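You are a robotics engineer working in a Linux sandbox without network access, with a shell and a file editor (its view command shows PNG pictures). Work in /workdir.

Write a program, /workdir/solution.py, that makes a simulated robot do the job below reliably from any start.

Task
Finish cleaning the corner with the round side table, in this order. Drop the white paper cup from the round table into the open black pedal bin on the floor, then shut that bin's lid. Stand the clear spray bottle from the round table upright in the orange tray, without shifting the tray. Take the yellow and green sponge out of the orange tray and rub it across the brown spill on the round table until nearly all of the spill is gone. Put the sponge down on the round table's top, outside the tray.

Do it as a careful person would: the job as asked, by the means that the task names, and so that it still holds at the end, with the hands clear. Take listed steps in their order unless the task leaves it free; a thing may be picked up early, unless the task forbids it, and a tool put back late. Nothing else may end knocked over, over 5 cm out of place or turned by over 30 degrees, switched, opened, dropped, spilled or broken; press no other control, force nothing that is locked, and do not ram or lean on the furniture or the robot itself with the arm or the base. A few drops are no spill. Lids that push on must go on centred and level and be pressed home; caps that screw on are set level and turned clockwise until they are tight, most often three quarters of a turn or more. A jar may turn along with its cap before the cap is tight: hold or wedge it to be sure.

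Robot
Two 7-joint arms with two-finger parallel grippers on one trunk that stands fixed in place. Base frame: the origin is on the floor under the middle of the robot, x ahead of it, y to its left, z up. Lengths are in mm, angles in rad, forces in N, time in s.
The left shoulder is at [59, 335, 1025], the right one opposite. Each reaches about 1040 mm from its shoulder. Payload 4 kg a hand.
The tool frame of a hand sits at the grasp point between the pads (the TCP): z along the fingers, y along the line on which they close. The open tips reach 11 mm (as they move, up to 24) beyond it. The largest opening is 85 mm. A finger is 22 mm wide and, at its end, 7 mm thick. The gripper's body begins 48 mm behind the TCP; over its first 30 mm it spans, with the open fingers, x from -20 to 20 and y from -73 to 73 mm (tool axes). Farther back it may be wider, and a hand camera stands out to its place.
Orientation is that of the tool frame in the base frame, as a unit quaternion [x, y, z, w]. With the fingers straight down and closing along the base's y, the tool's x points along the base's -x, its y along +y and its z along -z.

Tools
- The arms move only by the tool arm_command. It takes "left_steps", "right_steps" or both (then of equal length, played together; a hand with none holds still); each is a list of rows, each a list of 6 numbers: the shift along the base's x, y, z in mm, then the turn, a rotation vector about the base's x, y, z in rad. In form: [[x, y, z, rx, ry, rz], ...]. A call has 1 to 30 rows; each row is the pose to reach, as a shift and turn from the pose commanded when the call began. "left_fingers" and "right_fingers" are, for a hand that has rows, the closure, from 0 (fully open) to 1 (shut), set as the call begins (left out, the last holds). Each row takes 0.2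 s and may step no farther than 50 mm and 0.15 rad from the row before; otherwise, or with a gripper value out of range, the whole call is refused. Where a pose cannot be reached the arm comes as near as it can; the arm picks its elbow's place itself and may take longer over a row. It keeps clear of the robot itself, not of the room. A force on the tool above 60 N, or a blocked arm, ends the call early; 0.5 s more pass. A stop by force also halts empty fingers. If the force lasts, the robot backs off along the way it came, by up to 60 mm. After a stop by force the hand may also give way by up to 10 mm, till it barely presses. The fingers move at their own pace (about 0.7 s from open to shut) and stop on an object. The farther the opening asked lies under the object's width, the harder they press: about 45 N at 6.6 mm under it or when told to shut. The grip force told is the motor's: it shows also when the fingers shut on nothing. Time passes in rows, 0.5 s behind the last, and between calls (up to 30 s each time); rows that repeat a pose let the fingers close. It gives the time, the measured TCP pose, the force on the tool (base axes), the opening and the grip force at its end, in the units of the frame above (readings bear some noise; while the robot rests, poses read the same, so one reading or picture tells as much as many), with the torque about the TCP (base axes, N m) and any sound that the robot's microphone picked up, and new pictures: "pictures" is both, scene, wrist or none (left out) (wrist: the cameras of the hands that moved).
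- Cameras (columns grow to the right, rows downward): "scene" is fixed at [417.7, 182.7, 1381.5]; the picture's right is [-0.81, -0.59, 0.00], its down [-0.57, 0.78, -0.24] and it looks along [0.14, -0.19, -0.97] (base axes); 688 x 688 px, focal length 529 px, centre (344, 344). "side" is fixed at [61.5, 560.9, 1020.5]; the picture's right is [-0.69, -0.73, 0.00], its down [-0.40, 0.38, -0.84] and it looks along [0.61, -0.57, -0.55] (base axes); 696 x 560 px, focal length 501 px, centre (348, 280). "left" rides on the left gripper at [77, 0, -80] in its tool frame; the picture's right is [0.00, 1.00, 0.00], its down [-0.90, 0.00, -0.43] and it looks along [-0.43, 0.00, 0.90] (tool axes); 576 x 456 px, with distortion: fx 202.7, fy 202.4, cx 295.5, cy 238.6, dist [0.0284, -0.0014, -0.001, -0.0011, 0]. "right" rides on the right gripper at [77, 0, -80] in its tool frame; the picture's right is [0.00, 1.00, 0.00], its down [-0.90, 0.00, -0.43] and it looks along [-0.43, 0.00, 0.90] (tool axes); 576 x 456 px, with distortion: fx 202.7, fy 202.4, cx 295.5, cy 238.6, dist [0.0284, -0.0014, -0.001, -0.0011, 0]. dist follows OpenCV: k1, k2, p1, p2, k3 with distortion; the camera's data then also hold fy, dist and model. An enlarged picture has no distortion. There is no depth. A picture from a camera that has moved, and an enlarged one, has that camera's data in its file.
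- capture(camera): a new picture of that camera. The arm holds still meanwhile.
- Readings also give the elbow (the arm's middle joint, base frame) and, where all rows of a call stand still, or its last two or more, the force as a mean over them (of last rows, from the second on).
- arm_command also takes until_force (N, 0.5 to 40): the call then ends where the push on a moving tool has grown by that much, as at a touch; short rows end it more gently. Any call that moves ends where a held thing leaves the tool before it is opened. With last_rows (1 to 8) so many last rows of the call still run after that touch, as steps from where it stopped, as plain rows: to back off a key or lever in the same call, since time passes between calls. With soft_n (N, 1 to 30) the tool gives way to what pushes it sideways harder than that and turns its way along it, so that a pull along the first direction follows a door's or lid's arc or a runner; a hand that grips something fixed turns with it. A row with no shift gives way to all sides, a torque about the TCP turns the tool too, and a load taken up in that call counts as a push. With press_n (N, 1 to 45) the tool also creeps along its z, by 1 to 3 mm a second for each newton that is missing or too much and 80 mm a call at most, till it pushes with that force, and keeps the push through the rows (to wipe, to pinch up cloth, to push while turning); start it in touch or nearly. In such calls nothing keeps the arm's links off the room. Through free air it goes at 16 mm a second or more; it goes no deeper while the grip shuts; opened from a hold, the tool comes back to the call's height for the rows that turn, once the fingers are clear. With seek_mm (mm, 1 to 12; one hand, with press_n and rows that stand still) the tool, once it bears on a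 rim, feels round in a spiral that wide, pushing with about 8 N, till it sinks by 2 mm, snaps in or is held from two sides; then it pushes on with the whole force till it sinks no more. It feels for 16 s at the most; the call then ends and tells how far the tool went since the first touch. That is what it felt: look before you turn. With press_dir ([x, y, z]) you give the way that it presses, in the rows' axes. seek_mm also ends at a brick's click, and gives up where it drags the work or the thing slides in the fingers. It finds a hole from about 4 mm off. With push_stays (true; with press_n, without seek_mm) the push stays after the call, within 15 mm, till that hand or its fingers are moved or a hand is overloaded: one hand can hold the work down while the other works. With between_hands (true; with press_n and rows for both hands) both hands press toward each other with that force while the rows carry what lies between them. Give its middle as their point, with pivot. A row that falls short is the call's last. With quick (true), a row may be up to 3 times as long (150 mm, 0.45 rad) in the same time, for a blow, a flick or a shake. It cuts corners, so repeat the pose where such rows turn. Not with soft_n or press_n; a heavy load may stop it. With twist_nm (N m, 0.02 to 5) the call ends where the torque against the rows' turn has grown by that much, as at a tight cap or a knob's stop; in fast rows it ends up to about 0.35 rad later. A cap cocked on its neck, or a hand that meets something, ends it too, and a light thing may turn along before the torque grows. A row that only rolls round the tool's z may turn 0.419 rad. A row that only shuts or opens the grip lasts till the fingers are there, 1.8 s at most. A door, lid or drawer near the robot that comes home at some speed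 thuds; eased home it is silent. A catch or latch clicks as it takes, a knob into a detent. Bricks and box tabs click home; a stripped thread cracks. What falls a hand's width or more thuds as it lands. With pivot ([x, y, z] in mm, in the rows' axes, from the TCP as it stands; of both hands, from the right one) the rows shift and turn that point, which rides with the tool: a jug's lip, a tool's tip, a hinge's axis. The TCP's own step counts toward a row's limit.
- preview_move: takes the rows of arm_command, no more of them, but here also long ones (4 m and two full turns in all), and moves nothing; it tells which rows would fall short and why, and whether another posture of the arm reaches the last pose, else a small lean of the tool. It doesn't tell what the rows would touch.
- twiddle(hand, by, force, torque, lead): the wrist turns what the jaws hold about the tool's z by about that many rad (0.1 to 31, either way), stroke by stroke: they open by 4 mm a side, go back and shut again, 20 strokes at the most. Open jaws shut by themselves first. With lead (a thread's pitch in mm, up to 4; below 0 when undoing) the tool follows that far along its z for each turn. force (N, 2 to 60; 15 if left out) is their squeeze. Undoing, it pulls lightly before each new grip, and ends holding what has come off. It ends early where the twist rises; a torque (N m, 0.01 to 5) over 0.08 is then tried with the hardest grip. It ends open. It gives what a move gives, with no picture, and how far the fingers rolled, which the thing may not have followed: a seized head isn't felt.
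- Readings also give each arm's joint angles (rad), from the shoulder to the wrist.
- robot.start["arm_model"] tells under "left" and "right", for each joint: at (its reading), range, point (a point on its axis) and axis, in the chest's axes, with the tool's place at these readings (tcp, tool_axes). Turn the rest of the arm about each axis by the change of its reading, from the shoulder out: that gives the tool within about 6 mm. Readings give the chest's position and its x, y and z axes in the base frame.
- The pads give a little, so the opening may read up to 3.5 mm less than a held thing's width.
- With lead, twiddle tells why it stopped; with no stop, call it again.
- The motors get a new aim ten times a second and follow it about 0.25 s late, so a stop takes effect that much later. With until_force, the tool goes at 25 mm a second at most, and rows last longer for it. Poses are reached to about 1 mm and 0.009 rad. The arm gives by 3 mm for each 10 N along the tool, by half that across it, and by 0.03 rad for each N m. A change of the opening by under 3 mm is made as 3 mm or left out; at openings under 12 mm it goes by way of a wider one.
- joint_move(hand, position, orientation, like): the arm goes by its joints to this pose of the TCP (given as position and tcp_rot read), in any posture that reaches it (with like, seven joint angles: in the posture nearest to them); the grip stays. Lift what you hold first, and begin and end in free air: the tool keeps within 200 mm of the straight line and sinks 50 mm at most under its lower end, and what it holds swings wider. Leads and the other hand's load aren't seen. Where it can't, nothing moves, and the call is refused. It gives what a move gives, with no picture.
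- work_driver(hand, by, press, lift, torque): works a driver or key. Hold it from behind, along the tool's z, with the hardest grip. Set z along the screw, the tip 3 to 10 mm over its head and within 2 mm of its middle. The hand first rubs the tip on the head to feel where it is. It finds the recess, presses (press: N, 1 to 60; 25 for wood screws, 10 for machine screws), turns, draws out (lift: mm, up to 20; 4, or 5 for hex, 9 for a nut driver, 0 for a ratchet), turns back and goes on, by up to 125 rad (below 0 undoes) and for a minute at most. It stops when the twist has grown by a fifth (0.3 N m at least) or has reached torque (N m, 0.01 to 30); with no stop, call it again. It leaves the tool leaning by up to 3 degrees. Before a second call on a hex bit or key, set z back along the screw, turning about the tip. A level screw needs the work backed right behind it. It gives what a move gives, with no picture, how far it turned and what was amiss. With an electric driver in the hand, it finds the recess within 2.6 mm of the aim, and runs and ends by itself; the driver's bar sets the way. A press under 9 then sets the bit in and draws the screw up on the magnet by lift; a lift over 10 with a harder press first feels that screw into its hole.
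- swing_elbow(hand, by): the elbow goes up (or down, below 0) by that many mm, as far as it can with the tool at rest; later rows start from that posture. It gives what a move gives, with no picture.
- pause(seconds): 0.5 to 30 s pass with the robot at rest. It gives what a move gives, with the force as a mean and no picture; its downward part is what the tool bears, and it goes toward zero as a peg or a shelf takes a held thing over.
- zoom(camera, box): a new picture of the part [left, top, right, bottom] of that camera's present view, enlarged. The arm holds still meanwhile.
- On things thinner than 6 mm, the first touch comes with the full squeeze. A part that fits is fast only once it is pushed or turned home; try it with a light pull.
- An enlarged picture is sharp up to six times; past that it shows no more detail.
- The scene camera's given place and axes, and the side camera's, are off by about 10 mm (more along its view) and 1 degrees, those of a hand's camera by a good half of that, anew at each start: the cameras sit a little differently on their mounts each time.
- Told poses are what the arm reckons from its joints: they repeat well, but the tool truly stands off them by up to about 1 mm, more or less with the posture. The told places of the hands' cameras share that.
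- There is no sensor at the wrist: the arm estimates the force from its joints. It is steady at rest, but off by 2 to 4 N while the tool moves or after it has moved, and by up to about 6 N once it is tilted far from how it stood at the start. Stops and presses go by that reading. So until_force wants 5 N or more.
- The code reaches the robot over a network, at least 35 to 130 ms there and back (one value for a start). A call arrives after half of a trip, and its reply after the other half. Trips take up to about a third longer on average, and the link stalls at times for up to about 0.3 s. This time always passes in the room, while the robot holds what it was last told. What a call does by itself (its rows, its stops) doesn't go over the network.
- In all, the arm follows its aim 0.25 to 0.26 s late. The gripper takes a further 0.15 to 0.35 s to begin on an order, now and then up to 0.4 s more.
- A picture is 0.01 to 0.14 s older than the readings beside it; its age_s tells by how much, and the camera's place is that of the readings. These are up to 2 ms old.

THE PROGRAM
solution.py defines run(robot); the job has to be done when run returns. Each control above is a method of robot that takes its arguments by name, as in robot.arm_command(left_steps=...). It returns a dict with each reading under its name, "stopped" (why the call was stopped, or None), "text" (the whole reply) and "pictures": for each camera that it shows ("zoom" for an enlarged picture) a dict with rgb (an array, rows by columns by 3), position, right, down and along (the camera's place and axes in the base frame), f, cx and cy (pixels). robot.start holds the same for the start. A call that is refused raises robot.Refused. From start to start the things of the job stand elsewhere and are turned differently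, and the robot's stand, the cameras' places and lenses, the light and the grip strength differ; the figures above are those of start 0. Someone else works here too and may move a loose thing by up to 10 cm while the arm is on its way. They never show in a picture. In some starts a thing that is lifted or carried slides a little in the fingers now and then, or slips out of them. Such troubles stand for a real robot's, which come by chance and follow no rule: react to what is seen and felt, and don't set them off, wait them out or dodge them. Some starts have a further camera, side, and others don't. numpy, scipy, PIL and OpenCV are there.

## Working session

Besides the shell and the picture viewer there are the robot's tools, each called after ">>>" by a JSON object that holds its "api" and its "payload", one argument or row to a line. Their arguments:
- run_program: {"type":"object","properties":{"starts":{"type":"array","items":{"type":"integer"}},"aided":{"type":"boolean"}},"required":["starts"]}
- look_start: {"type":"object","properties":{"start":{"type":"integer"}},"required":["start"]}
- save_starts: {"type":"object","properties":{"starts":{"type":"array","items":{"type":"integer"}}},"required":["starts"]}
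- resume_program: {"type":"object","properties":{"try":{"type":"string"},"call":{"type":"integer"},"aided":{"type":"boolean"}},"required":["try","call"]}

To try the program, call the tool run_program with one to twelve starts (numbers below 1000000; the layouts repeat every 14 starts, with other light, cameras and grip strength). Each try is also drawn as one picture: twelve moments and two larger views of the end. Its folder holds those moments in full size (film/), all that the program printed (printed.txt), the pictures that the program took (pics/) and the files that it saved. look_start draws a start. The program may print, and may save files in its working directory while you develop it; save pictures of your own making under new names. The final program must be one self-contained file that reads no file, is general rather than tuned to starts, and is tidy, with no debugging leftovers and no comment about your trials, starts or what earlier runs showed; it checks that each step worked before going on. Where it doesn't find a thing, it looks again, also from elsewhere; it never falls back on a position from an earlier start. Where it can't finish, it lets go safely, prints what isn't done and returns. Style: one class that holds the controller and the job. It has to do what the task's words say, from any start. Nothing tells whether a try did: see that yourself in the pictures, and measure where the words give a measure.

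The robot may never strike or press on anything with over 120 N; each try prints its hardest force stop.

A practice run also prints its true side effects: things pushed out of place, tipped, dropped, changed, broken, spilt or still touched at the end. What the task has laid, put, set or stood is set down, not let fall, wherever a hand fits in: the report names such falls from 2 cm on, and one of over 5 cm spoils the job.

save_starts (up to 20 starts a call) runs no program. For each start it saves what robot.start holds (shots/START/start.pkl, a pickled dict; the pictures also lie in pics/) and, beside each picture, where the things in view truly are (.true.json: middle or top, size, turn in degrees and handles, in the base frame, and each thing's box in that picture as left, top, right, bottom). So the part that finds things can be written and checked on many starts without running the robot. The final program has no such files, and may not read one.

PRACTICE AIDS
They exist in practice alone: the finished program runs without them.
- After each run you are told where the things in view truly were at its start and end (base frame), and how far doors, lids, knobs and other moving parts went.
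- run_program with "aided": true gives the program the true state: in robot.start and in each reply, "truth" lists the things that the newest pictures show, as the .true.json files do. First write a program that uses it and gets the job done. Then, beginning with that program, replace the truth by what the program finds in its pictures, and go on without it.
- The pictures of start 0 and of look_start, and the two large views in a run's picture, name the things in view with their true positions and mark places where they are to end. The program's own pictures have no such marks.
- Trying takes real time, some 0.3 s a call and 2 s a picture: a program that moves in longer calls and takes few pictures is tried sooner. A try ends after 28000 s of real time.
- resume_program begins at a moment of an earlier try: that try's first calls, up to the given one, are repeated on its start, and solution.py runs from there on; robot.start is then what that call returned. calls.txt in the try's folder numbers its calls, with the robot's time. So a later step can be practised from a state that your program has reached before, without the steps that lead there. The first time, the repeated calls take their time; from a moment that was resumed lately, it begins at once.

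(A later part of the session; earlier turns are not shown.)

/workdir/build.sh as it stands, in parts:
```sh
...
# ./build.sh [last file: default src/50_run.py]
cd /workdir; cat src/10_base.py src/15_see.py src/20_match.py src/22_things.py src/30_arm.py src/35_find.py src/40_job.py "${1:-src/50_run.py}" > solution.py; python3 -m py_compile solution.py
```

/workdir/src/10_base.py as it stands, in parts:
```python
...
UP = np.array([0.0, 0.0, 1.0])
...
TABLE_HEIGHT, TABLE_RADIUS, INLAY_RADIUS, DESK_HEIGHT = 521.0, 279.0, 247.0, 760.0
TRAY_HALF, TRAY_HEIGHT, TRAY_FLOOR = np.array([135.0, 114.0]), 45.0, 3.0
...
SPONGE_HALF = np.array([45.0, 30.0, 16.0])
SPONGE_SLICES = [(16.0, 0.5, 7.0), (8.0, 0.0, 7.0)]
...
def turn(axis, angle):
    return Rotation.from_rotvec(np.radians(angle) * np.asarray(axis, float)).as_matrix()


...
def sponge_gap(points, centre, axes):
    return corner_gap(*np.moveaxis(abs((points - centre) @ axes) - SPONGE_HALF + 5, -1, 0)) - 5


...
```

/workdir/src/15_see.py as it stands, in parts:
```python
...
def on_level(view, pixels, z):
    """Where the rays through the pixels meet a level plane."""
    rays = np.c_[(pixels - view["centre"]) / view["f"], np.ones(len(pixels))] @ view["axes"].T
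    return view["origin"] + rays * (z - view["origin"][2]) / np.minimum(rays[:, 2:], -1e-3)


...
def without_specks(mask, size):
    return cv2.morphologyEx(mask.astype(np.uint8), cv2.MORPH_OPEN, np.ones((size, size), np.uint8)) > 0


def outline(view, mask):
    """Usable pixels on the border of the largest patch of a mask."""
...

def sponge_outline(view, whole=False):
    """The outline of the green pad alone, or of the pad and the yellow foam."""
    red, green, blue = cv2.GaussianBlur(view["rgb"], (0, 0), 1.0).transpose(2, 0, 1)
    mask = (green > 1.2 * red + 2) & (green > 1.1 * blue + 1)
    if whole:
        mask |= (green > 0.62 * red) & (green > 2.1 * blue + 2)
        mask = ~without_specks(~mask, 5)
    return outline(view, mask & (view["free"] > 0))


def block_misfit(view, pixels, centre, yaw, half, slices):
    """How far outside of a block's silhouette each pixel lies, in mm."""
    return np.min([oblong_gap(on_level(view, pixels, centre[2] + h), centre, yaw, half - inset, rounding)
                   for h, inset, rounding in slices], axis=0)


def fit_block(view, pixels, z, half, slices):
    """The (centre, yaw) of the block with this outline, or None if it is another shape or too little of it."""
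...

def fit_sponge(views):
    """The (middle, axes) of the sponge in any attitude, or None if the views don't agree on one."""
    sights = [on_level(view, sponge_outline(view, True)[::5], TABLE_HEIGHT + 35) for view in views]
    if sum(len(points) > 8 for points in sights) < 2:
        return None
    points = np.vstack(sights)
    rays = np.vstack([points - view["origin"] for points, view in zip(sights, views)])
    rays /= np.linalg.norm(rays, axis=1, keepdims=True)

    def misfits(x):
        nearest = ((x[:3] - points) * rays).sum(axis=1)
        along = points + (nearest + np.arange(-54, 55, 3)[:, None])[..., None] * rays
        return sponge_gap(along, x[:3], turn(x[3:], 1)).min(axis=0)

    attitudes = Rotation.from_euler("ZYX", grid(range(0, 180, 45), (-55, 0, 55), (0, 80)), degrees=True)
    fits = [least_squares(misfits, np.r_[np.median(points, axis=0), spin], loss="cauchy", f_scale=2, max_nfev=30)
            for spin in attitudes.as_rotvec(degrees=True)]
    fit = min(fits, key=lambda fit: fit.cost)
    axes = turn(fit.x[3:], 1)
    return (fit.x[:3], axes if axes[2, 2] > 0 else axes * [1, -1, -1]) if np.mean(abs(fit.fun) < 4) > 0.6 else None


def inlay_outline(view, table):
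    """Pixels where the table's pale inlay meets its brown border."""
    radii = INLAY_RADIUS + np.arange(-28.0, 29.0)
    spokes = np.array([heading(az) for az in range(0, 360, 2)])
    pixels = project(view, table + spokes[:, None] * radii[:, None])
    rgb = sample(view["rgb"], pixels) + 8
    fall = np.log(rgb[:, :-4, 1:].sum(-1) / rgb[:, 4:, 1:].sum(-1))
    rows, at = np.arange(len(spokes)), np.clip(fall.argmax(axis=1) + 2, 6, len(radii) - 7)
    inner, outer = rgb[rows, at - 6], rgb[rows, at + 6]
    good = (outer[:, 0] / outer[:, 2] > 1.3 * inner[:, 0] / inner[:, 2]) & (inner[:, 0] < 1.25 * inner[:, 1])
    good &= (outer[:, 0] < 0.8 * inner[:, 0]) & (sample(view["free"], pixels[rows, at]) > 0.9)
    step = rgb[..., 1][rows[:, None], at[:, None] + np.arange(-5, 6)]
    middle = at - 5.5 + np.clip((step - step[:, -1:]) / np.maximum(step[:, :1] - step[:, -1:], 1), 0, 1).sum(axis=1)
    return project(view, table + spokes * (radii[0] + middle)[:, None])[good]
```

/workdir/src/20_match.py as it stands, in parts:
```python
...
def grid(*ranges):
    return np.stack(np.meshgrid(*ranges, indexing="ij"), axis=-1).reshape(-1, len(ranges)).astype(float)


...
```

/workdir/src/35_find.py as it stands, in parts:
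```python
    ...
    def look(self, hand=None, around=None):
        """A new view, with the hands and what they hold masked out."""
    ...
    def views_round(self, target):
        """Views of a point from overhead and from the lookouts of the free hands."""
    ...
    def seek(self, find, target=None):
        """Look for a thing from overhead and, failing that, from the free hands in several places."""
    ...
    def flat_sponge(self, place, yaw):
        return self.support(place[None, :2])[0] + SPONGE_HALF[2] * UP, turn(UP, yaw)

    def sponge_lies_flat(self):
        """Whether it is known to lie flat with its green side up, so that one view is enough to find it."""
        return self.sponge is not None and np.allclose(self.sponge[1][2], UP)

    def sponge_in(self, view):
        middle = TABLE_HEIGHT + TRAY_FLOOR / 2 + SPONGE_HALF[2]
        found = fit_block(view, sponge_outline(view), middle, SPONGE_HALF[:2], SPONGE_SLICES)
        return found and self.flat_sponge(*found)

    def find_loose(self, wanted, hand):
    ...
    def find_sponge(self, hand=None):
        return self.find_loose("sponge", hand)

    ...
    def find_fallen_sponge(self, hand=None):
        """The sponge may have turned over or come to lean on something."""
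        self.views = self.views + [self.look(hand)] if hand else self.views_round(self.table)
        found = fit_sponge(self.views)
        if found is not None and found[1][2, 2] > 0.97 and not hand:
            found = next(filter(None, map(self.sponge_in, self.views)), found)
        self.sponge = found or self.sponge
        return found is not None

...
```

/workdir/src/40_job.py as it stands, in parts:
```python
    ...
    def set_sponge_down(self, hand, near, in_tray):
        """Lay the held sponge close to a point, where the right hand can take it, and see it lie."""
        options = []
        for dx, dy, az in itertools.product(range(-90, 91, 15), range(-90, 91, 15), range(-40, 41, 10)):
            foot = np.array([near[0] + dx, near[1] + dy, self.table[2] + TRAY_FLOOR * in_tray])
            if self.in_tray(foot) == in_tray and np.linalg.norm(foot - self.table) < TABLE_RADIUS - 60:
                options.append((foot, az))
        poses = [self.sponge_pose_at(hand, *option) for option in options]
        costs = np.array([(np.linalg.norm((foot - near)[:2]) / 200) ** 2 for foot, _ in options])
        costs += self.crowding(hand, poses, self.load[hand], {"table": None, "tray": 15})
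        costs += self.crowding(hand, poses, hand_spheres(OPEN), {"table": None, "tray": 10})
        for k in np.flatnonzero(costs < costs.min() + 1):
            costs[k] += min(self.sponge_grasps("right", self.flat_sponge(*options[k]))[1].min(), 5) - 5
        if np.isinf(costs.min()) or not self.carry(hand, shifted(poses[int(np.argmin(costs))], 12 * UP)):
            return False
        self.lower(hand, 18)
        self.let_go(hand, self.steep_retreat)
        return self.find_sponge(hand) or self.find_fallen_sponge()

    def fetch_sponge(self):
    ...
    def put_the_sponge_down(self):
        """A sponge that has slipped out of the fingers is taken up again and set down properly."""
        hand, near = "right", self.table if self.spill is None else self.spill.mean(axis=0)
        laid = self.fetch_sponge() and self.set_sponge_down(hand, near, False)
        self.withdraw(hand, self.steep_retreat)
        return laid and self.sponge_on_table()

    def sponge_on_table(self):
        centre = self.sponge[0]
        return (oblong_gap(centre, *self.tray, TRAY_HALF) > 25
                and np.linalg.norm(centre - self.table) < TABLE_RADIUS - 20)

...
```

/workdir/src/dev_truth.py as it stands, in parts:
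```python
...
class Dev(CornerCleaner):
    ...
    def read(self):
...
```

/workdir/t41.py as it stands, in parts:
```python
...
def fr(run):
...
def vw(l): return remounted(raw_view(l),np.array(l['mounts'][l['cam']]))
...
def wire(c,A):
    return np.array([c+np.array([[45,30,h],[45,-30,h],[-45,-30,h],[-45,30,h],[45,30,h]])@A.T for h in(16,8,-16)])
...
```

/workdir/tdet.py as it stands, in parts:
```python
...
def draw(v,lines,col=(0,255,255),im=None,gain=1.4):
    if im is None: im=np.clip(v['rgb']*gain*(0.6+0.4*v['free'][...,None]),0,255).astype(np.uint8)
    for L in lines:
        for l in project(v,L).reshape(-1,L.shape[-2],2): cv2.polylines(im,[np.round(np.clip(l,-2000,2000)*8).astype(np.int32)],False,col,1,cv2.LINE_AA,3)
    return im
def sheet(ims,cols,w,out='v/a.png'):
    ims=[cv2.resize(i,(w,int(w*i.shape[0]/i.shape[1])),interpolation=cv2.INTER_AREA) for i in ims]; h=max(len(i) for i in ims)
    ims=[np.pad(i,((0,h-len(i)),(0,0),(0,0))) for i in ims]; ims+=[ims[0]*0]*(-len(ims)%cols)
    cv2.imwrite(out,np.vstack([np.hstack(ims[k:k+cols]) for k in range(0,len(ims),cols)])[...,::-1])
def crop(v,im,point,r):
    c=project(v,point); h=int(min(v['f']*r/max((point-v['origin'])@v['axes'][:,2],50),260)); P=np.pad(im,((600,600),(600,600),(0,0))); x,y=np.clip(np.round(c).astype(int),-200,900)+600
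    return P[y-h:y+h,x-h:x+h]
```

View /workdir/v/a.png

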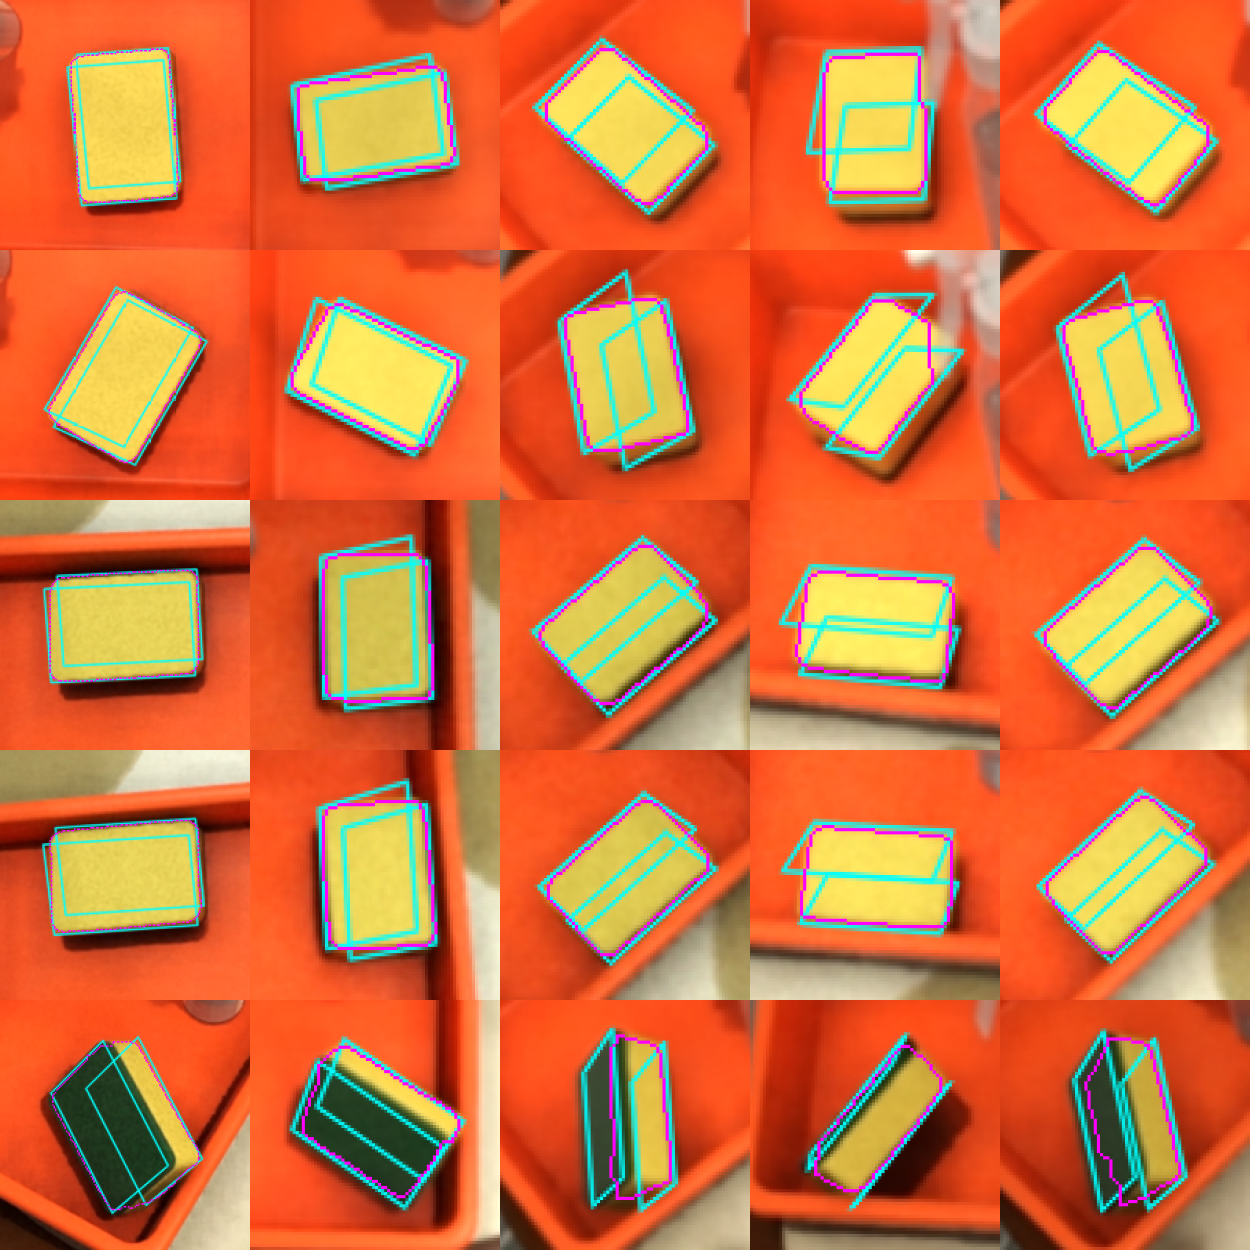

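```bash
cd /workdir && python3 - <<'EOF'
def sub(f,a,b,n=1):
    s=open(f).read(); assert s.count(a)==n,(f,a,s.count(a)); open(f,'w').write(s.replace(a,b))
f='src/15_see.py'
s=open(f).read(); a=s.index('def sponge_outline'); b=s.index('def block_misfit')
s=s[:a]+'''def sponge_masks(view):
    """The green pad and the yellow foam."""
    red, green, blue = cv2.GaussianBlur(view["rgb"], (0, 0), 1.0).transpose(2, 0, 1) * view["free"]
    return (green > 1.2 * red + 2) & (green > 1.1 * blue + 1), (green > 0.47 * red) & (green > 2.1 * blue + 2)


'''+s[b:]
open(f,'w').write(s)
sub(f,'''    sights = [on_level(view, sponge_outline(view, True)[::5], TABLE_HEIGHT + 35) for view in views]
''','''    masks = [~without_specks(~np.logical_or(*sponge_masks(view)), 5) for view in views]
    sights = [on_level(view, outline(view, mask)[::5], TABLE_HEIGHT + 35) for view, mask in zip(views, masks)]
''')
f='src/35_find.py'
sub(f,'''        """Whether it is known to lie flat with its green side up, so that one view is enough to find it."""
''','')
sub(f,'''        middle = TABLE_HEIGHT + TRAY_FLOOR / 2 + SPONGE_HALF[2]
        found = fit_block(view, sponge_outline(view), middle, SPONGE_HALF[:2], SPONGE_SLICES)
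        return found and self.flat_sponge(*found)
''','''        """The sponge lying flat, either side up."""
        middle = TABLE_HEIGHT + TRAY_FLOOR / 2 + SPONGE_HALF[2]
        for mask in sponge_masks(view):
            found = fit_block(view, outline(view, mask), middle, SPONGE_HALF[:2], SPONGE_SLICES)
            if found is not None:
                return self.flat_sponge(*found)
        return None
''')
sub(f,'''        """The sponge may have turned over or come to lean on something."""
        self.views = self.views + [self.look(hand)] if hand else self.views_round(self.table)
        found = fit_sponge(self.views)
        if found is not None and found[1][2, 2] > 0.97 and not hand:
            found = next(filter(None, map(self.sponge_in, self.views)), found)
''','''        """It lies flat if views from all round then agree on its place; otherwise it leans on something."""
        self.views = self.views + [self.look(hand)] if hand else self.views_round(self.table)
        flat = list(filter(None, map(self.sponge_in, self.views)))
        agreed = len(flat) > 2 and np.ptp([middle for middle, _ in flat], axis=0).max() < 12
        found = flat[0] if agreed else fit_sponge(self.views)
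''')
EOF
cat > t46.py <<'EOF'
from t41 import *
import glob
def flat(v):
    for k,m in enumerate(sponge_masks(v)):
        f=fit_block(v,outline(v,m),538.5,SPONGE_HALF[:2],SPONGE_SLICES)
        if f is not None: return f[0],k
ims=[]
for d in sorted(glob.glob('runs/03[01]_*')):
    run=d.split('/')[1]; F=fr(run)
    K=[i for i,l in enumerate(F) if l['cam']=='scene' and 'views_round' in l['who'] and 'find_fallen_sponge' in ' '.join(l['who'])]
    for k in sorted(set(K[:1]+K[-1:])):
        V=[vw(l) for l in F[k:k+5] if 'views_round' in l['who'] or '<listcomp>' in l['who']]
        fl=[f for f in map(flat,V) if f]; r=fit_sponge(V)
        print(run,k,len(V),'flat',''.join(str(f[1]) for f in fl),fl and np.ptp([f[0] for f in fl],axis=0).max().round(1),'|',r and (r[0].round().tolist(),round(float(np.degrees(np.arccos(r[1][2,2]))))))
EOF
python3 t46.py
```

```text
030_start106 37 5 flat 00000 2.2 | ([714.0, -155.0, 539.0], 4)
030_start107 37 5 flat 0000 16.7 | ([715.0, -167.0, 564.0], 36)
030_start108 40 5 flat 00000 15.7 | ([650.0, -102.0, 559.0], 28)
030_start109 37 5 flat 00000 17.5 | ([688.0, -202.0, 567.0], 40)
030_start110 41 5 flat 00000 1.9 | ([679.0, -224.0, 540.0], 6)
030_start111 37 5 flat 11 6.2 | ([838.0, -45.0, 574.0], 43)
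030_start111 91 5 flat 11 16.0 | ([835.0, -46.0, 577.0], 48)
030_start112 37 5 flat 1111 54.4 | ([748.0, -64.0, 579.0], 89)
030_start112 91 5 flat 1111 54.7 | ([748.0, -64.0, 579.0], 89)
030_start113 37 5 flat 00000 23.1 | ([686.0, -125.0, 564.0], 36)
031_start101 37 5 flat 0000 26.1 | ([784.0, -52.0, 561.0], 36)
031_start102 37 5 flat 0011 14.6 | ([803.0, -20.0, 558.0], 53)
031_start102 91 5 flat 0011 14.7 | ([802.0, -19.0, 560.0], 48)
031_start103 37 5 flat 1 0.0 | ([631.0, -162.0, 577.0], 89)
031_start103 66 5 flat 1111 11.9 | ([637.0, -248.0, 539.0], 10)
031_start104 40 5 flat 11111 7.6 | ([717.0, -31.0, 554.0], 13)
031_start104 134 5 flat 1111 7.5 | ([704.0, -48.0, 555.0], 19)
031_start105 37 5 flat 11111 12.1 | ([765.0, -130.0, 548.0], 10)
031_start105 63 5 flat 11111 18.5 | ([677.0, -282.0, 536.0], 1)
031_start111 37 5 flat 00 11.0 | ([785.0, -72.0, 562.0], 42)
031_start112 37 5 flat 11111 7.4 | ([792.0, -12.0, 550.0], 5)
031_start112 212 5 flat 11111 5.9 | ([800.0, 3.0, 553.0], 19)
031_start114 37 5 flat 11 39.9 | ([700.0, -67.0, 572.0], 80)
031_start114 57 5 flat 111 16.2 | ([710.0, -171.0, 536.0], 1)
```

```bash
cd /workdir && cat > t46.py <<'EOF'
from t41 import *
import glob,pickle,os
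def flat(v,sl):
    for k,m in enumerate(sponge_masks(v)):
        f=fit_block(v,outline(v,m),538.5,SPONGE_HALF[:2],SPONGE_SLICES if k==0 else sl)
        if f is not None: return f,k
FULL=[(16,.5,7),(0,0,7),(-16,0,7)]
for d in sorted(glob.glob('runs/03[01]_*')):
    run=d.split('/')[1]; F=fr(run)
    K=[i for i,l in enumerate(F) if l['cam']=='scene' and 'views_round' in l['who'] and 'find_fallen_sponge' in ' '.join(l['who'])]
    for k in sorted(set(K[:1]+K[-1:])):
        V=[vw(l) for l in F[k:k+5] if 'views_round' in l['who'] or '<listcomp>' in l['who']]
        O=[outline(v,~without_specks(~np.logical_or(*sponge_masks(v)),5)) for v in V]
        out=[]
        for sl in (SPONGE_SLICES,[(16,.5,7),(-8,0,7)]):
            fl=[f for f in (flat(v,sl) for v in V) if f]
            sh=[np.mean(np.concatenate([block_misfit(v,o,*f[0],SPONGE_HALF[:2],FULL) for v,o in zip(V,O)])>3) for f in fl]
            out.append(f"{''.join(str(f[1]) for f in fl):5s} ptp {np.ptp([f[0][0] for f in fl],axis=0).max():4.1f} out first {sh[0]:.2f} min {min(sh):.2f}")
        print(run[1:].replace('_start',' '),f'{k:3d}',' | '.join(out))
EOF
python3 t46.py
```

```text
30 106  37 00000 ptp  2.2 out first 0.00 min 0.00 | 00000 ptp  2.2 out first 0.00 min 0.00
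30 107  37 0000  ptp 16.7 out first 0.41 min 0.41 | 0000  ptp 16.7 out first 0.41 min 0.41
30 108  40 00000 ptp 15.7 out first 0.41 min 0.40 | 00000 ptp 15.7 out first 0.41 min 0.40
30 109  37 00000 ptp 17.5 out first 0.40 min 0.40 | 00000 ptp 17.5 out first 0.40 min 0.40
30 110  41 00000 ptp  1.9 out first 0.00 min 0.00 | 00000 ptp  1.9 out first 0.00 min 0.00
30 111  37 11    ptp  6.2 out first 0.49 min 0.49 | 11111 ptp 19.9 out first 0.49 min 0.49
30 111  91 11    ptp 16.0 out first 0.49 min 0.49 | 11111 ptp 21.6 out first 0.48 min 0.48
30 112  37 1111  ptp 54.4 out first 0.29 min 0.29 | 1111  ptp 53.4 out first 0.27 min 0.27
30 112  91 1111  ptp 54.7 out first 0.31 min 0.31 | 1111  ptp 60.0 out first 0.31 min 0.31
30 113  37 00000 ptp 23.1 out first 0.51 min 0.36 | 00000 ptp 23.1 out first 0.51 min 0.36
31 101  37 0000  ptp 26.1 out first 0.31 min 0.31 | 0000  ptp 26.1 out first 0.31 min 0.31
31 102  37 0011  ptp 14.6 out first 0.37 min 0.27 | 0011  ptp 14.8 out first 0.37 min 0.29
31 102  91 0011  ptp 14.7 out first 0.39 min 0.28 | 0011  ptp 15.0 out first 0.39 min 0.29
31 103  37 1     ptp  0.0 out first 0.33 min 0.33 | 1     ptp  0.0 out first 0.35 min 0.35
31 103  66 1111  ptp 11.9 out first 0.24 min 0.03 | 1111  ptp  6.3 out first 0.00 min 0.00
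31 104  40 11111 ptp  7.6 out first 0.41 min 0.41 | 11111 ptp 10.6 out first 0.42 min 0.30
31 104 134 1111  ptp  7.5 out first 0.51 min 0.46 | 11111 ptp 11.6 out first 0.47 min 0.35
31 105  37 11111 ptp 12.1 out first 0.31 min 0.30 | 11111 ptp  7.2 out first 0.27 min 0.26
31 105  63 11111 ptp 18.5 out first 0.33 min 0.13 | 11111 ptp 17.3 out first 0.04 min 0.04
31 111  37 00    ptp 11.0 out first 0.27 min 0.27 | 00    ptp 11.0 out first 0.27 min 0.27
31 112  37 11111 ptp  7.4 out first 0.48 min 0.47 | 11111 ptp  8.9 out first 0.43 min 0.32
31 112 212 11111 ptp  5.9 out first 0.42 min 0.40 | 11111 ptp  5.3 out first 0.48 min 0.32
31 114  37 11    ptp 39.9 out first 0.39 min 0.34 | 11    ptp 34.8 out first 0.40 min 0.40
31 114  57 111   ptp 16.2 out first 0.39 min 0.18 | 111   ptp  6.3 out first 0.14 min 0.08
```

```bash
cd /workdir && cat > t47.py <<'EOF'
from t41 import *
ims=[]
for run,k in (('031_start104',40),('031_start112',37),('031_start105',37),('031_start105',63),('031_start114',57)):
    F=fr(run); V=[vw(l) for l in F[k:k+5]]
    m=sponge_masks(V[0])[1]; f=fit_block(V[0],outline(V[0],m),538.5,SPONGE_HALF[:2],[(16,.5,7),(-8,0,7)]); print(run,f)
    for v in V:
        im=draw(v,[wire(f[0],turn(UP,f[1]))[::2]],gain=1.0)
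        for p in outline(v,~without_specks(~np.logical_or(*sponge_masks(v)),5)): cv2.circle(im,tuple(np.round(p).astype(int)),0,(0,0,255))
        ims.append(crop(v,im,f[0],80))
sheet(ims,5,250)
EOF
python3 t47.py
```

```text
031_start104 (array([721.90762614, -32.03951246, 538.5       ]), np.float64(-55.28814626213091))
031_start112 (array([793.02490587, -12.88948483, 538.5       ]), np.float64(39.41490432033174))
031_start105 (array([ 769.03026895, -128.45601867,  538.5       ]), np.float64(-48.79757314941881))
031_start105 (array([ 679.07378135, -279.70129072,  538.5       ]), np.float64(-1.1603295351902858))
031_start114 NoneTraceback (most recent call last):
  File "/workdir/t47.py", line 7, in <module>
    im=draw(v,[wire(f[0],turn(UP,f[1]))[::2]],gain=1.0)
                    ~^^^
TypeError: 'NoneType' object is not subscriptable
```

View /workdir/v/a.png

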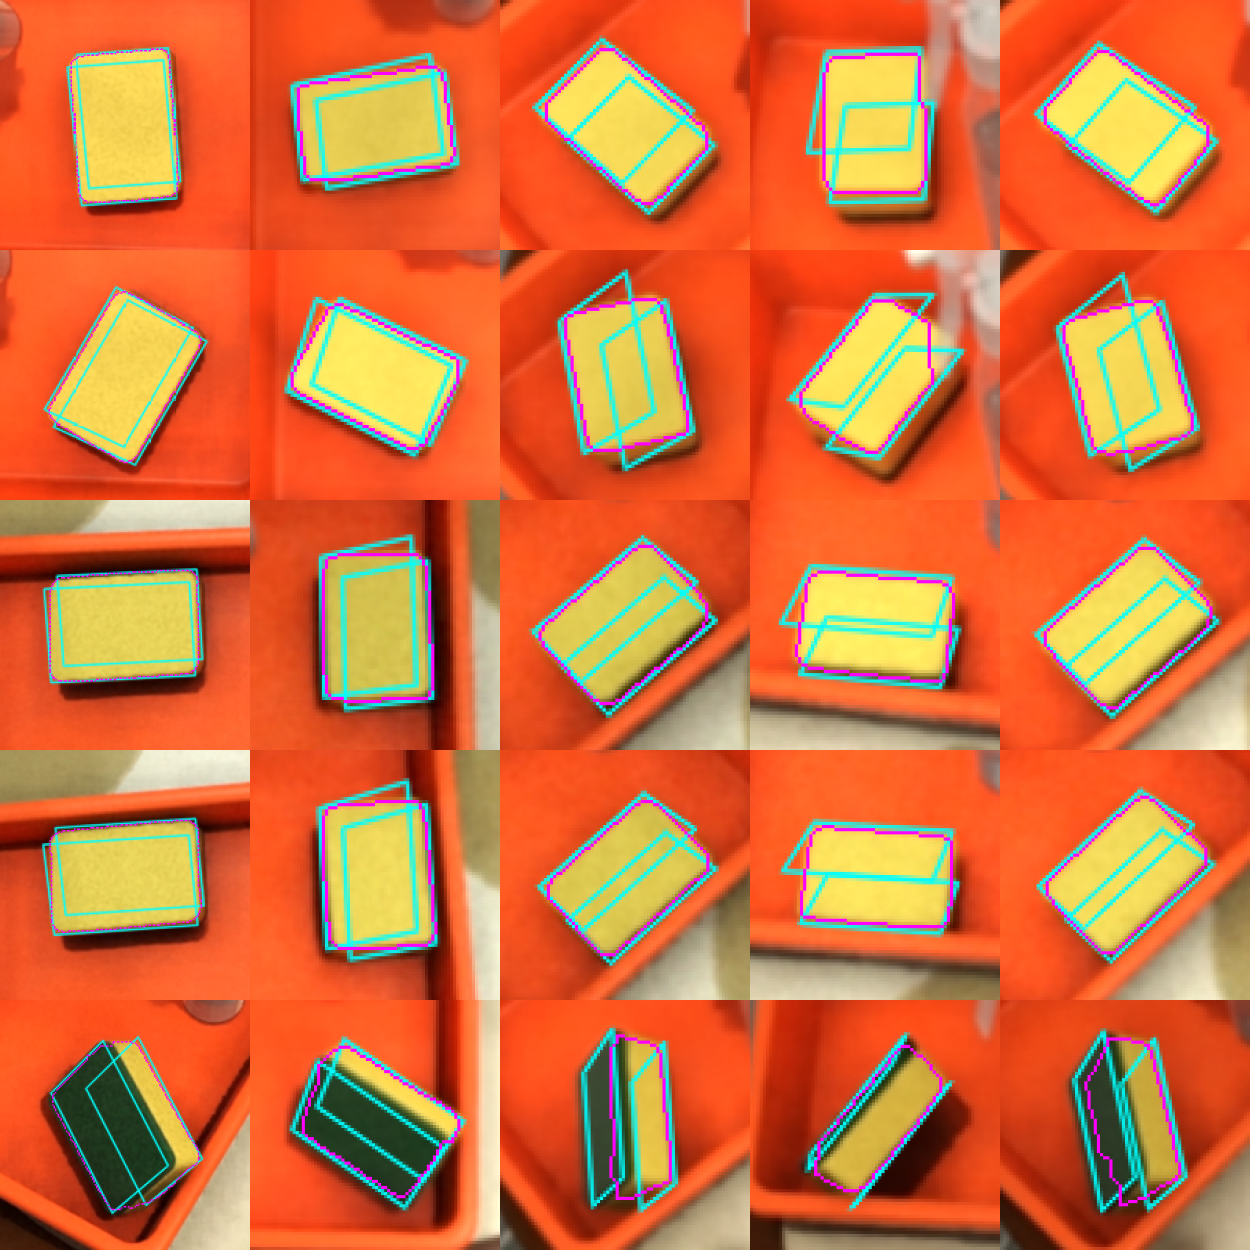

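```bash
cd /workdir && sed -i "s/,('031_start114',57)//" t47.py && python3 t47.py
```

```text
031_start104 (array([721.90762614, -32.03951246, 538.5       ]), np.float64(-55.28814626213091))
031_start112 (array([793.02490587, -12.88948483, 538.5       ]), np.float64(39.41490432033174))
031_start105 (array([ 769.03026895, -128.45601867,  538.5       ]), np.float64(-48.79757314941881))
031_start105 (array([ 679.07378135, -279.70129072,  538.5       ]), np.float64(-1.1603295351902858))
```

View /workdir/v/a.png

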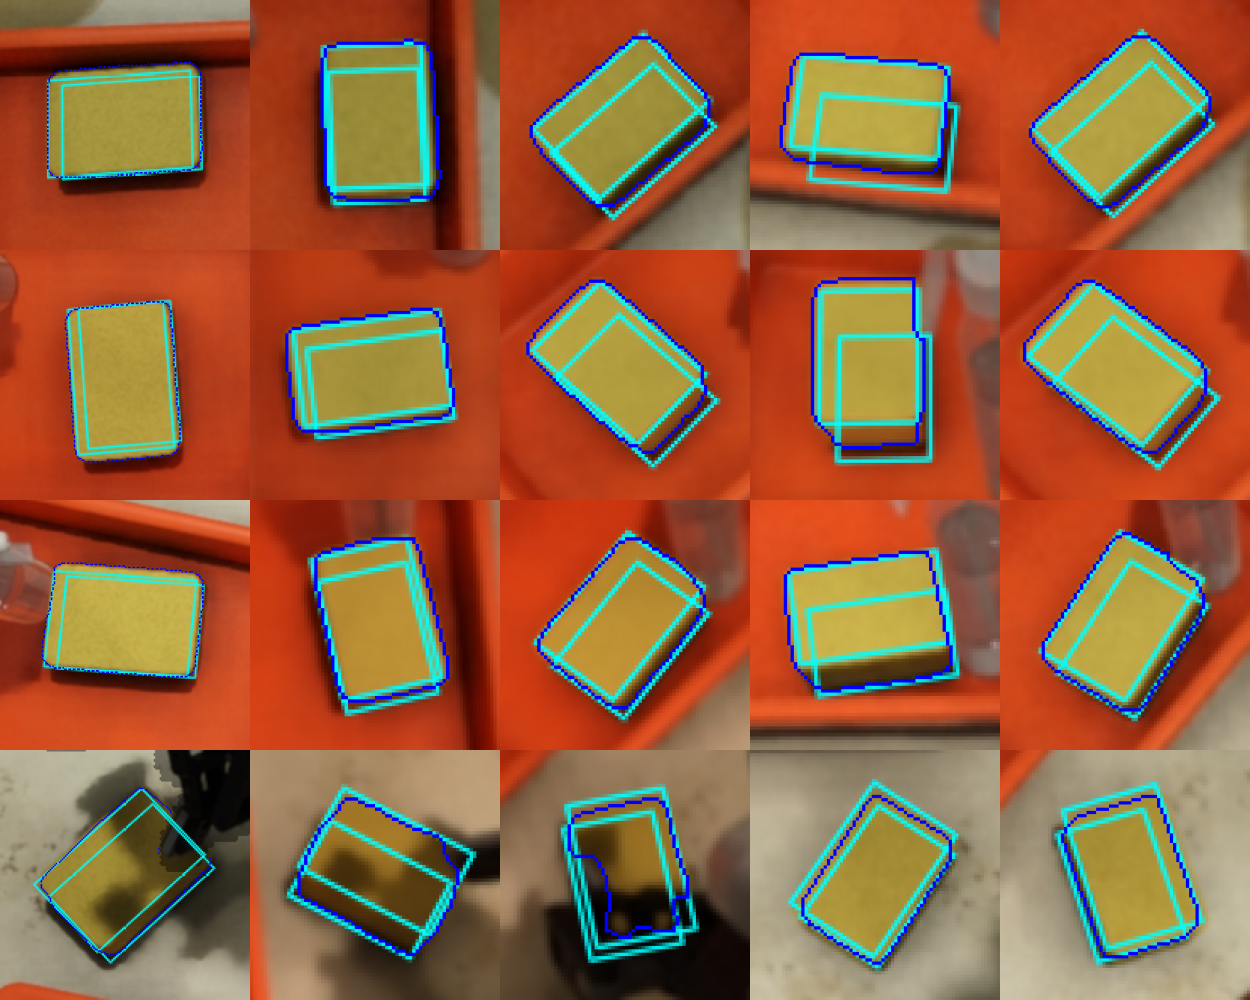

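```bash
cd /workdir && cat > t46.py <<'EOF'
from t41 import *
import glob,pickle,os
def masks(view,t):
    red, green, blue = cv2.GaussianBlur(view["rgb"], (0, 0), 1.0).transpose(2, 0, 1) * view["free"]
    return (green > 1.2 * red + 2) & (green > 1.1 * blue + 1), (green > t * red) & (green > 2.1 * blue + 2)
def flat(v,t,sl):
    for k,m in enumerate(masks(v,t)):
        f=fit_block(v,outline(v,m),538.5,SPONGE_HALF[:2],SPONGE_SLICES if k==0 else sl)
        if f is not None: return f,k
FULL=[(16,.5,7),(0,0,7),(-16,0,7)]
FLAT={('030',106),('030',110),('031',104),('031',105),('031',112)}
rows=[]
for d in sorted(glob.glob('runs/03[01]_*')):
    run=d.split('/')[1]; F=fr(run)
    K=[i for i,l in enumerate(F) if l['cam']=='scene' and 'views_round' in l['who'] and 'find_fallen_sponge' in ' '.join(l['who'])]
    for k in sorted(set(K[:1]+K[-1:])):
        V=[vw(l) for l in F[k:k+5] if 'views_round' in l['who'] or '<listcomp>' in l['who']]
        out=[]
        for t,sl in ((.55,[(16,.5,7),(-8,0,7)]),(.62,[(16,.5,7),(-8,0,7)]),(.62,SPONGE_SLICES),(.55,[(16,.5,7),(0,0,7)])):
            O=[outline(v,~without_specks(~np.logical_or(*masks(v,t)),5)) for v in V]
            fl=[f for f in (flat(v,t,sl) for v in V) if f]
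            if not fl: out.append('-'*19); continue
            c=np.median([f[0][0] for f in fl],axis=0)
            m=np.concatenate([block_misfit(v,o,c,fl[0][0][1],SPONGE_HALF[:2],FULL) for v,o in zip(V,O)])
            out.append(f"{len(fl)} ptp {np.ptp([f[0][0] for f in fl],axis=0).max():4.1f} p90 {np.percentile(m,90):4.1f}")
        rows.append(((run[:3],int(run[-3:])) in FLAT or k in(66,57),run[1:].replace('_start',' '),f'{k:3d}',' | '.join(out)))
for r in sorted(rows): print('FLAT' if r[0] else 'lean',*r[1:])
EOF
python3 t46.py
```

```text
lean 30 107  37 4 ptp 16.7 p90 15.0 | 4 ptp 16.7 p90 14.2 | 4 ptp 16.7 p90 14.2 | 4 ptp 16.7 p90 15.0
lean 30 108  40 5 ptp 15.7 p90 12.5 | 5 ptp 15.7 p90 11.9 | 5 ptp 15.7 p90 11.9 | 5 ptp 15.7 p90 12.5
lean 30 109  37 5 ptp 17.5 p90 23.6 | 5 ptp 17.5 p90 20.3 | 5 ptp 17.5 p90 20.3 | 5 ptp 17.5 p90 23.6
lean 30 111  37 5 ptp 24.6 p90 21.3 | 5 ptp 26.6 p90 19.8 | 5 ptp 14.2 p90 24.8 | 5 ptp 17.9 p90 24.7
lean 30 111  91 5 ptp 25.9 p90 21.7 | 5 ptp 28.2 p90 19.8 | 5 ptp 15.3 p90 23.9 | 5 ptp 19.4 p90 24.7
lean 30 112  37 4 ptp 62.0 p90 24.6 | 4 ptp 64.2 p90 17.5 | 3 ptp 37.1 p90 16.8 | 4 ptp 52.1 p90 18.2
lean 30 112  91 3 ptp 41.5 p90 24.4 | 4 ptp 63.7 p90 23.8 | 3 ptp 38.4 p90 21.2 | 3 ptp 38.5 p90 24.3
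lean 30 113  37 5 ptp 23.1 p90 11.6 | 5 ptp 23.1 p90 10.8 | 5 ptp 23.1 p90 10.8 | 5 ptp 23.1 p90 11.6
lean 31 101  37 4 ptp 26.1 p90  9.2 | 5 ptp 26.1 p90  8.1 | 5 ptp 26.1 p90  8.0 | 4 ptp 26.1 p90  9.2
lean 31 102  37 4 ptp 15.4 p90  9.1 | 3 ptp 15.7 p90 14.8 | 3 ptp 15.6 p90 14.8 | 3 ptp 15.3 p90 15.5
lean 31 102  91 4 ptp 15.7 p90 13.1 | 4 ptp 16.0 p90 13.2 | 4 ptp 15.9 p90 12.0 | 4 ptp  6.5 p90 14.4
lean 31 103  37 1 ptp  0.0 p90 18.4 | 1 ptp  0.0 p90 18.0 | 1 ptp  0.0 p90 23.3 | 1 ptp  0.0 p90 18.5
lean 31 111  37 2 ptp 11.0 p90  9.7 | 2 ptp 11.0 p90  9.4 | 2 ptp 11.0 p90  9.4 | 2 ptp 11.0 p90  9.7
lean 31 114  37 1 ptp  0.0 p90 23.6 | 2 ptp 42.0 p90 14.7 | 1 ptp  0.0 p90 19.3 | 2 ptp 42.2 p90 15.2
FLAT 30 106  37 5 ptp  2.2 p90  1.4 | 5 ptp  2.2 p90  1.4 | 5 ptp  2.2 p90  1.4 | 5 ptp  2.2 p90  1.4
FLAT 30 110  41 5 ptp  1.9 p90  0.8 | 5 ptp  1.9 p90  0.8 | 5 ptp  1.9 p90  0.8 | 5 ptp  1.9 p90  0.8
FLAT 31 103  66 4 ptp  6.3 p90  0.8 | 4 ptp  6.3 p90  0.8 | 4 ptp 11.9 p90  3.1 | 4 ptp  6.0 p90  1.7
FLAT 31 104  40 5 ptp 10.0 p90  5.9 | 5 ptp  8.9 p90  6.0 | 5 ptp  6.0 p90  4.3 | 5 ptp  7.5 p90  7.1
FLAT 31 104 134 5 ptp 14.3 p90  8.9 | 5 ptp  8.5 p90  4.7 | 5 ptp  3.2 p90  5.3 | 5 ptp  8.7 p90  7.6
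FLAT 31 105  37 5 ptp  8.0 p90  4.8 | 5 ptp  6.1 p90  3.7 | 5 ptp  9.2 p90  2.8 | 5 ptp  7.0 p90  3.7
FLAT 31 105  63 5 ptp 17.3 p90  2.0 | 5 ptp  4.9 p90  1.6 | 5 ptp 10.2 p90  3.6 | 5 ptp 17.9 p90  2.9
FLAT 31 112  37 5 ptp  8.3 p90  3.8 | 5 ptp  6.7 p90  3.1 | 5 ptp  4.7 p90  3.0 | 5 ptp  6.8 p90  3.8
FLAT 31 112 212 5 ptp 15.4 p90  4.4 | 5 ptp 17.4 p90  3.5 | 5 ptp  3.4 p90  2.8 | 5 ptp  6.4 p90  4.0
FLAT 31 114  57 3 ptp  6.3 p90  2.4 | 3 ptp  6.3 p90  2.4 | 3 ptp 16.2 p90  3.3 | 3 ptp 11.5 p90  3.2
```

```bash
cd /workdir && python3 - <<'EOF'
def sub(f,a,b,n=1):
    s=open(f).read(); assert s.count(a)==n,(f,a,s.count(a)); open(f,'w').write(s.replace(a,b))
f='src/15_see.py'
sub(f,"(green > 0.47 * red)","(green > 0.62 * red)")
s=open(f).read(); a=s.index('def fit_sponge'); b=s.index('def inlay_outline')
s=s[:a]+'''def fit_sponge(views, flat_guesses):
    """The sponge's (middle, axes): a flat guess that its outlines stay within, or else a fit in any attitude."""
    masks = [~without_specks(~np.logical_or(*sponge_masks(view)), 5) for view in views]
    sights = [on_level(view, outline(view, mask)[::5], TABLE_HEIGHT + 35) for view, mask in zip(views, masks)]
    if sum(len(sight) > 8 for sight in sights) < 2:
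        return None
    points = np.vstack(sights)
    rays = np.vstack([sight - view["origin"] for sight, view in zip(sights, views)])
    rays /= np.linalg.norm(rays, axis=1, keepdims=True)

    def misfits(middle, axes):
        depths = ((middle - points) * rays).sum(axis=1) + np.arange(-54, 55, 3)[:, None]
        return sponge_gap(points + depths[..., None] * rays, middle, axes).min(axis=0)

    for guess in flat_guesses:
        if np.percentile(misfits(*guess), 90) < 6.5:
            return guess
    attitudes = Rotation.from_euler("ZYX", grid(range(0, 180, 45), (-55, 0, 55), (0, 80)), degrees=True)
    fits = [least_squares(lambda x: misfits(x[:3], turn(x[3:], 1)), np.r_[np.median(points, axis=0), spin],
                          loss="cauchy", f_scale=2, max_nfev=30) for spin in attitudes.as_rotvec(degrees=True)]
    fit = min(fits, key=lambda fit: fit.cost)
    axes = turn(fit.x[3:], 1)
    return (fit.x[:3], axes if axes[2, 2] > 0 else axes * [1, -1, -1]) if np.mean(abs(fit.fun) < 4) > 0.6 else None


'''+s[b:]
open(f,'w').write(s)
f='src/35_find.py'
sub(f,'''        """It lies flat if views from all round then agree on its place; otherwise it leans on something."""
        self.views = self.views + [self.look(hand)] if hand else self.views_round(self.table)
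        flat = list(filter(None, map(self.sponge_in, self.views)))
        agreed = len(flat) > 2 and np.ptp([middle for middle, _ in flat], axis=0).max() < 12
        found = flat[0] if agreed else fit_sponge(self.views)
''','''        """It may have come to lean on something, which takes views from all round to tell."""
        self.views = self.views + [self.look(hand)] if hand else self.views_round(self.table)
        found = fit_sponge(self.views, [] if hand else filter(None, map(self.sponge_in, self.views)))
''')
sub('src/40_job.py',"        return self.find_sponge(hand) or self.find_fallen_sponge()\n","        return self.find_sponge(hand)\n")
sub('src/40_job.py',"        return laid and self.sponge_on_table()\n","        return laid and self.seek(self.find_sponge) and self.sponge_on_table()\n")
EOF
cat > t48.py <<'EOF'
from t41 import *
import glob
def flat(v):
    for m in sponge_masks(v):
        f=fit_block(v,outline(v,m),538.5,SPONGE_HALF[:2],SPONGE_SLICES)
        if f is not None: return f[0],turn(UP,f[1])
FLAT={('030',106),('030',110),('031',104),('031',105),('031',112)}
rows=[]
for d in sorted(glob.glob('runs/03[01]_*')):
    run=d.split('/')[1]; F=fr(run)
    K=[i for i,l in enumerate(F) if l['cam']=='scene' and 'views_round' in l['who'] and 'find_fallen_sponge' in ' '.join(l['who'])]
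    for k in sorted(set(K[:1]+K[-1:])):
        V=[vw(l) for l in F[k:k+5] if 'views_round' in l['who'] or '<listcomp>' in l['who']]
        r=fit_sponge(V,filter(None,map(flat,V)))
        rows.append(((run[:3],int(run[-3:])) in FLAT or k in(66,57),run,k,r and (r[0].round().tolist(),round(float(np.degrees(np.arccos(min(r[1][2,2],1))))))))
for r in sorted(rows,key=lambda r:r[:3]): print('FLAT' if r[0] else 'lean',*r[1:])
EOF
python3 t48.py
```

```text
lean 030_start107 37 ([714.0, -169.0, 562.0], 36)
lean 030_start108 40 ([649.0, -102.0, 559.0], 30)
lean 030_start109 37 ([687.0, -204.0, 563.0], 40)
lean 030_start111 37 ([839.0, -45.0, 572.0], 46)
lean 030_start111 91 ([839.0, -45.0, 572.0], 44)
lean 030_start112 37 ([750.0, -64.0, 577.0], 88)
lean 030_start112 91 ([750.0, -66.0, 577.0], 88)
lean 030_start113 37 ([685.0, -125.0, 561.0], 37)
lean 031_start101 37 ([785.0, -51.0, 561.0], 36)
lean 031_start102 37 ([812.0, -22.0, 538.0], 0)
lean 031_start102 91 ([812.0, -22.0, 538.0], 0)
lean 031_start103 37 ([633.0, -165.0, 570.0], 90)
lean 031_start111 37 ([786.0, -72.0, 561.0], 43)
lean 031_start114 37 ([701.0, -67.0, 571.0], 79)
FLAT 030_start106 37 ([714.0, -154.0, 538.0], 0)
FLAT 030_start110 41 ([679.0, -224.0, 538.0], 0)
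FLAT 031_start103 66 ([634.0, -240.0, 538.0], 0)
FLAT 031_start104 40 ([721.0, -31.0, 538.0], 0)
FLAT 031_start104 134 ([707.0, -49.0, 538.0], 0)
FLAT 031_start105 37 ([768.0, -128.0, 538.0], 0)
FLAT 031_start105 63 ([677.0, -277.0, 538.0], 0)
FLAT 031_start112 37 ([793.0, -11.0, 538.0], 0)
FLAT 031_start112 212 ([801.0, 4.0, 538.0], 0)
FLAT 031_start114 57 ([708.0, -175.0, 538.0], 0)
```

```bash
cd /workdir && python3 - <<'EOF'
def sub(f,a,b,n=1):
    s=open(f).read(); assert s.count(a)==n,(f,a,s.count(a)); open(f,'w').write(s.replace(a,b))
f='src/15_see.py'
sub(f,'''def fit_sponge(views, flat_guesses):
    """The sponge's (middle, axes): a flat guess that its outlines stay within, or else a fit in any attitude."""''',
'''def fit_sponge(views, guess):
    """The sponge's (middle, axes): the guess if its outlines stay within that, or else a fit in any attitude."""''')
sub(f,'''    for guess in flat_guesses:
        if np.percentile(misfits(*guess), 90) < 6.5:
            return guess
''','''    if guess is not None and np.percentile(misfits(*guess), 90) < 7:
        return guess
''')
sub('src/35_find.py',"[] if hand else filter(None, map(self.sponge_in, self.views)))","None if hand else self.sponge_in(self.views[0]))")
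sub('t48.py',"filter(None,map(flat,V))","flat(V[0])")
EOF
python3 t48.py
```

```text
lean 030_start107 37 ([714.0, -169.0, 562.0], 36)
lean 030_start108 40 ([649.0, -102.0, 559.0], 30)
lean 030_start109 37 ([687.0, -204.0, 563.0], 40)
lean 030_start111 37 ([839.0, -45.0, 572.0], 46)
lean 030_start111 91 ([839.0, -45.0, 572.0], 44)
lean 030_start112 37 ([750.0, -64.0, 577.0], 88)
lean 030_start112 91 ([750.0, -66.0, 577.0], 88)
lean 030_start113 37 ([685.0, -125.0, 561.0], 37)
lean 031_start101 37 ([785.0, -51.0, 561.0], 36)
lean 031_start102 37 ([803.0, -18.0, 557.0], 53)
lean 031_start102 91 ([803.0, -18.0, 557.0], 53)
lean 031_start103 37 ([633.0, -165.0, 570.0], 90)
lean 031_start111 37 ([786.0, -72.0, 561.0], 43)
lean 031_start114 37 ([701.0, -67.0, 571.0], 79)
FLAT 030_start106 37 ([714.0, -154.0, 538.0], 0)
FLAT 030_start110 41 ([679.0, -224.0, 538.0], 0)
FLAT 031_start103 66 ([634.0, -240.0, 538.0], 0)
FLAT 031_start104 40 ([721.0, -31.0, 538.0], 0)
FLAT 031_start104 134 ([707.0, -49.0, 538.0], 0)
FLAT 031_start105 37 ([768.0, -128.0, 538.0], 0)
FLAT 031_start105 63 ([677.0, -282.0, 536.0], 1)
FLAT 031_start112 37 ([793.0, -11.0, 538.0], 0)
FLAT 031_start112 212 ([801.0, 4.0, 538.0], 0)
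FLAT 031_start114 57 ([710.0, -171.0, 536.0], 1)
```

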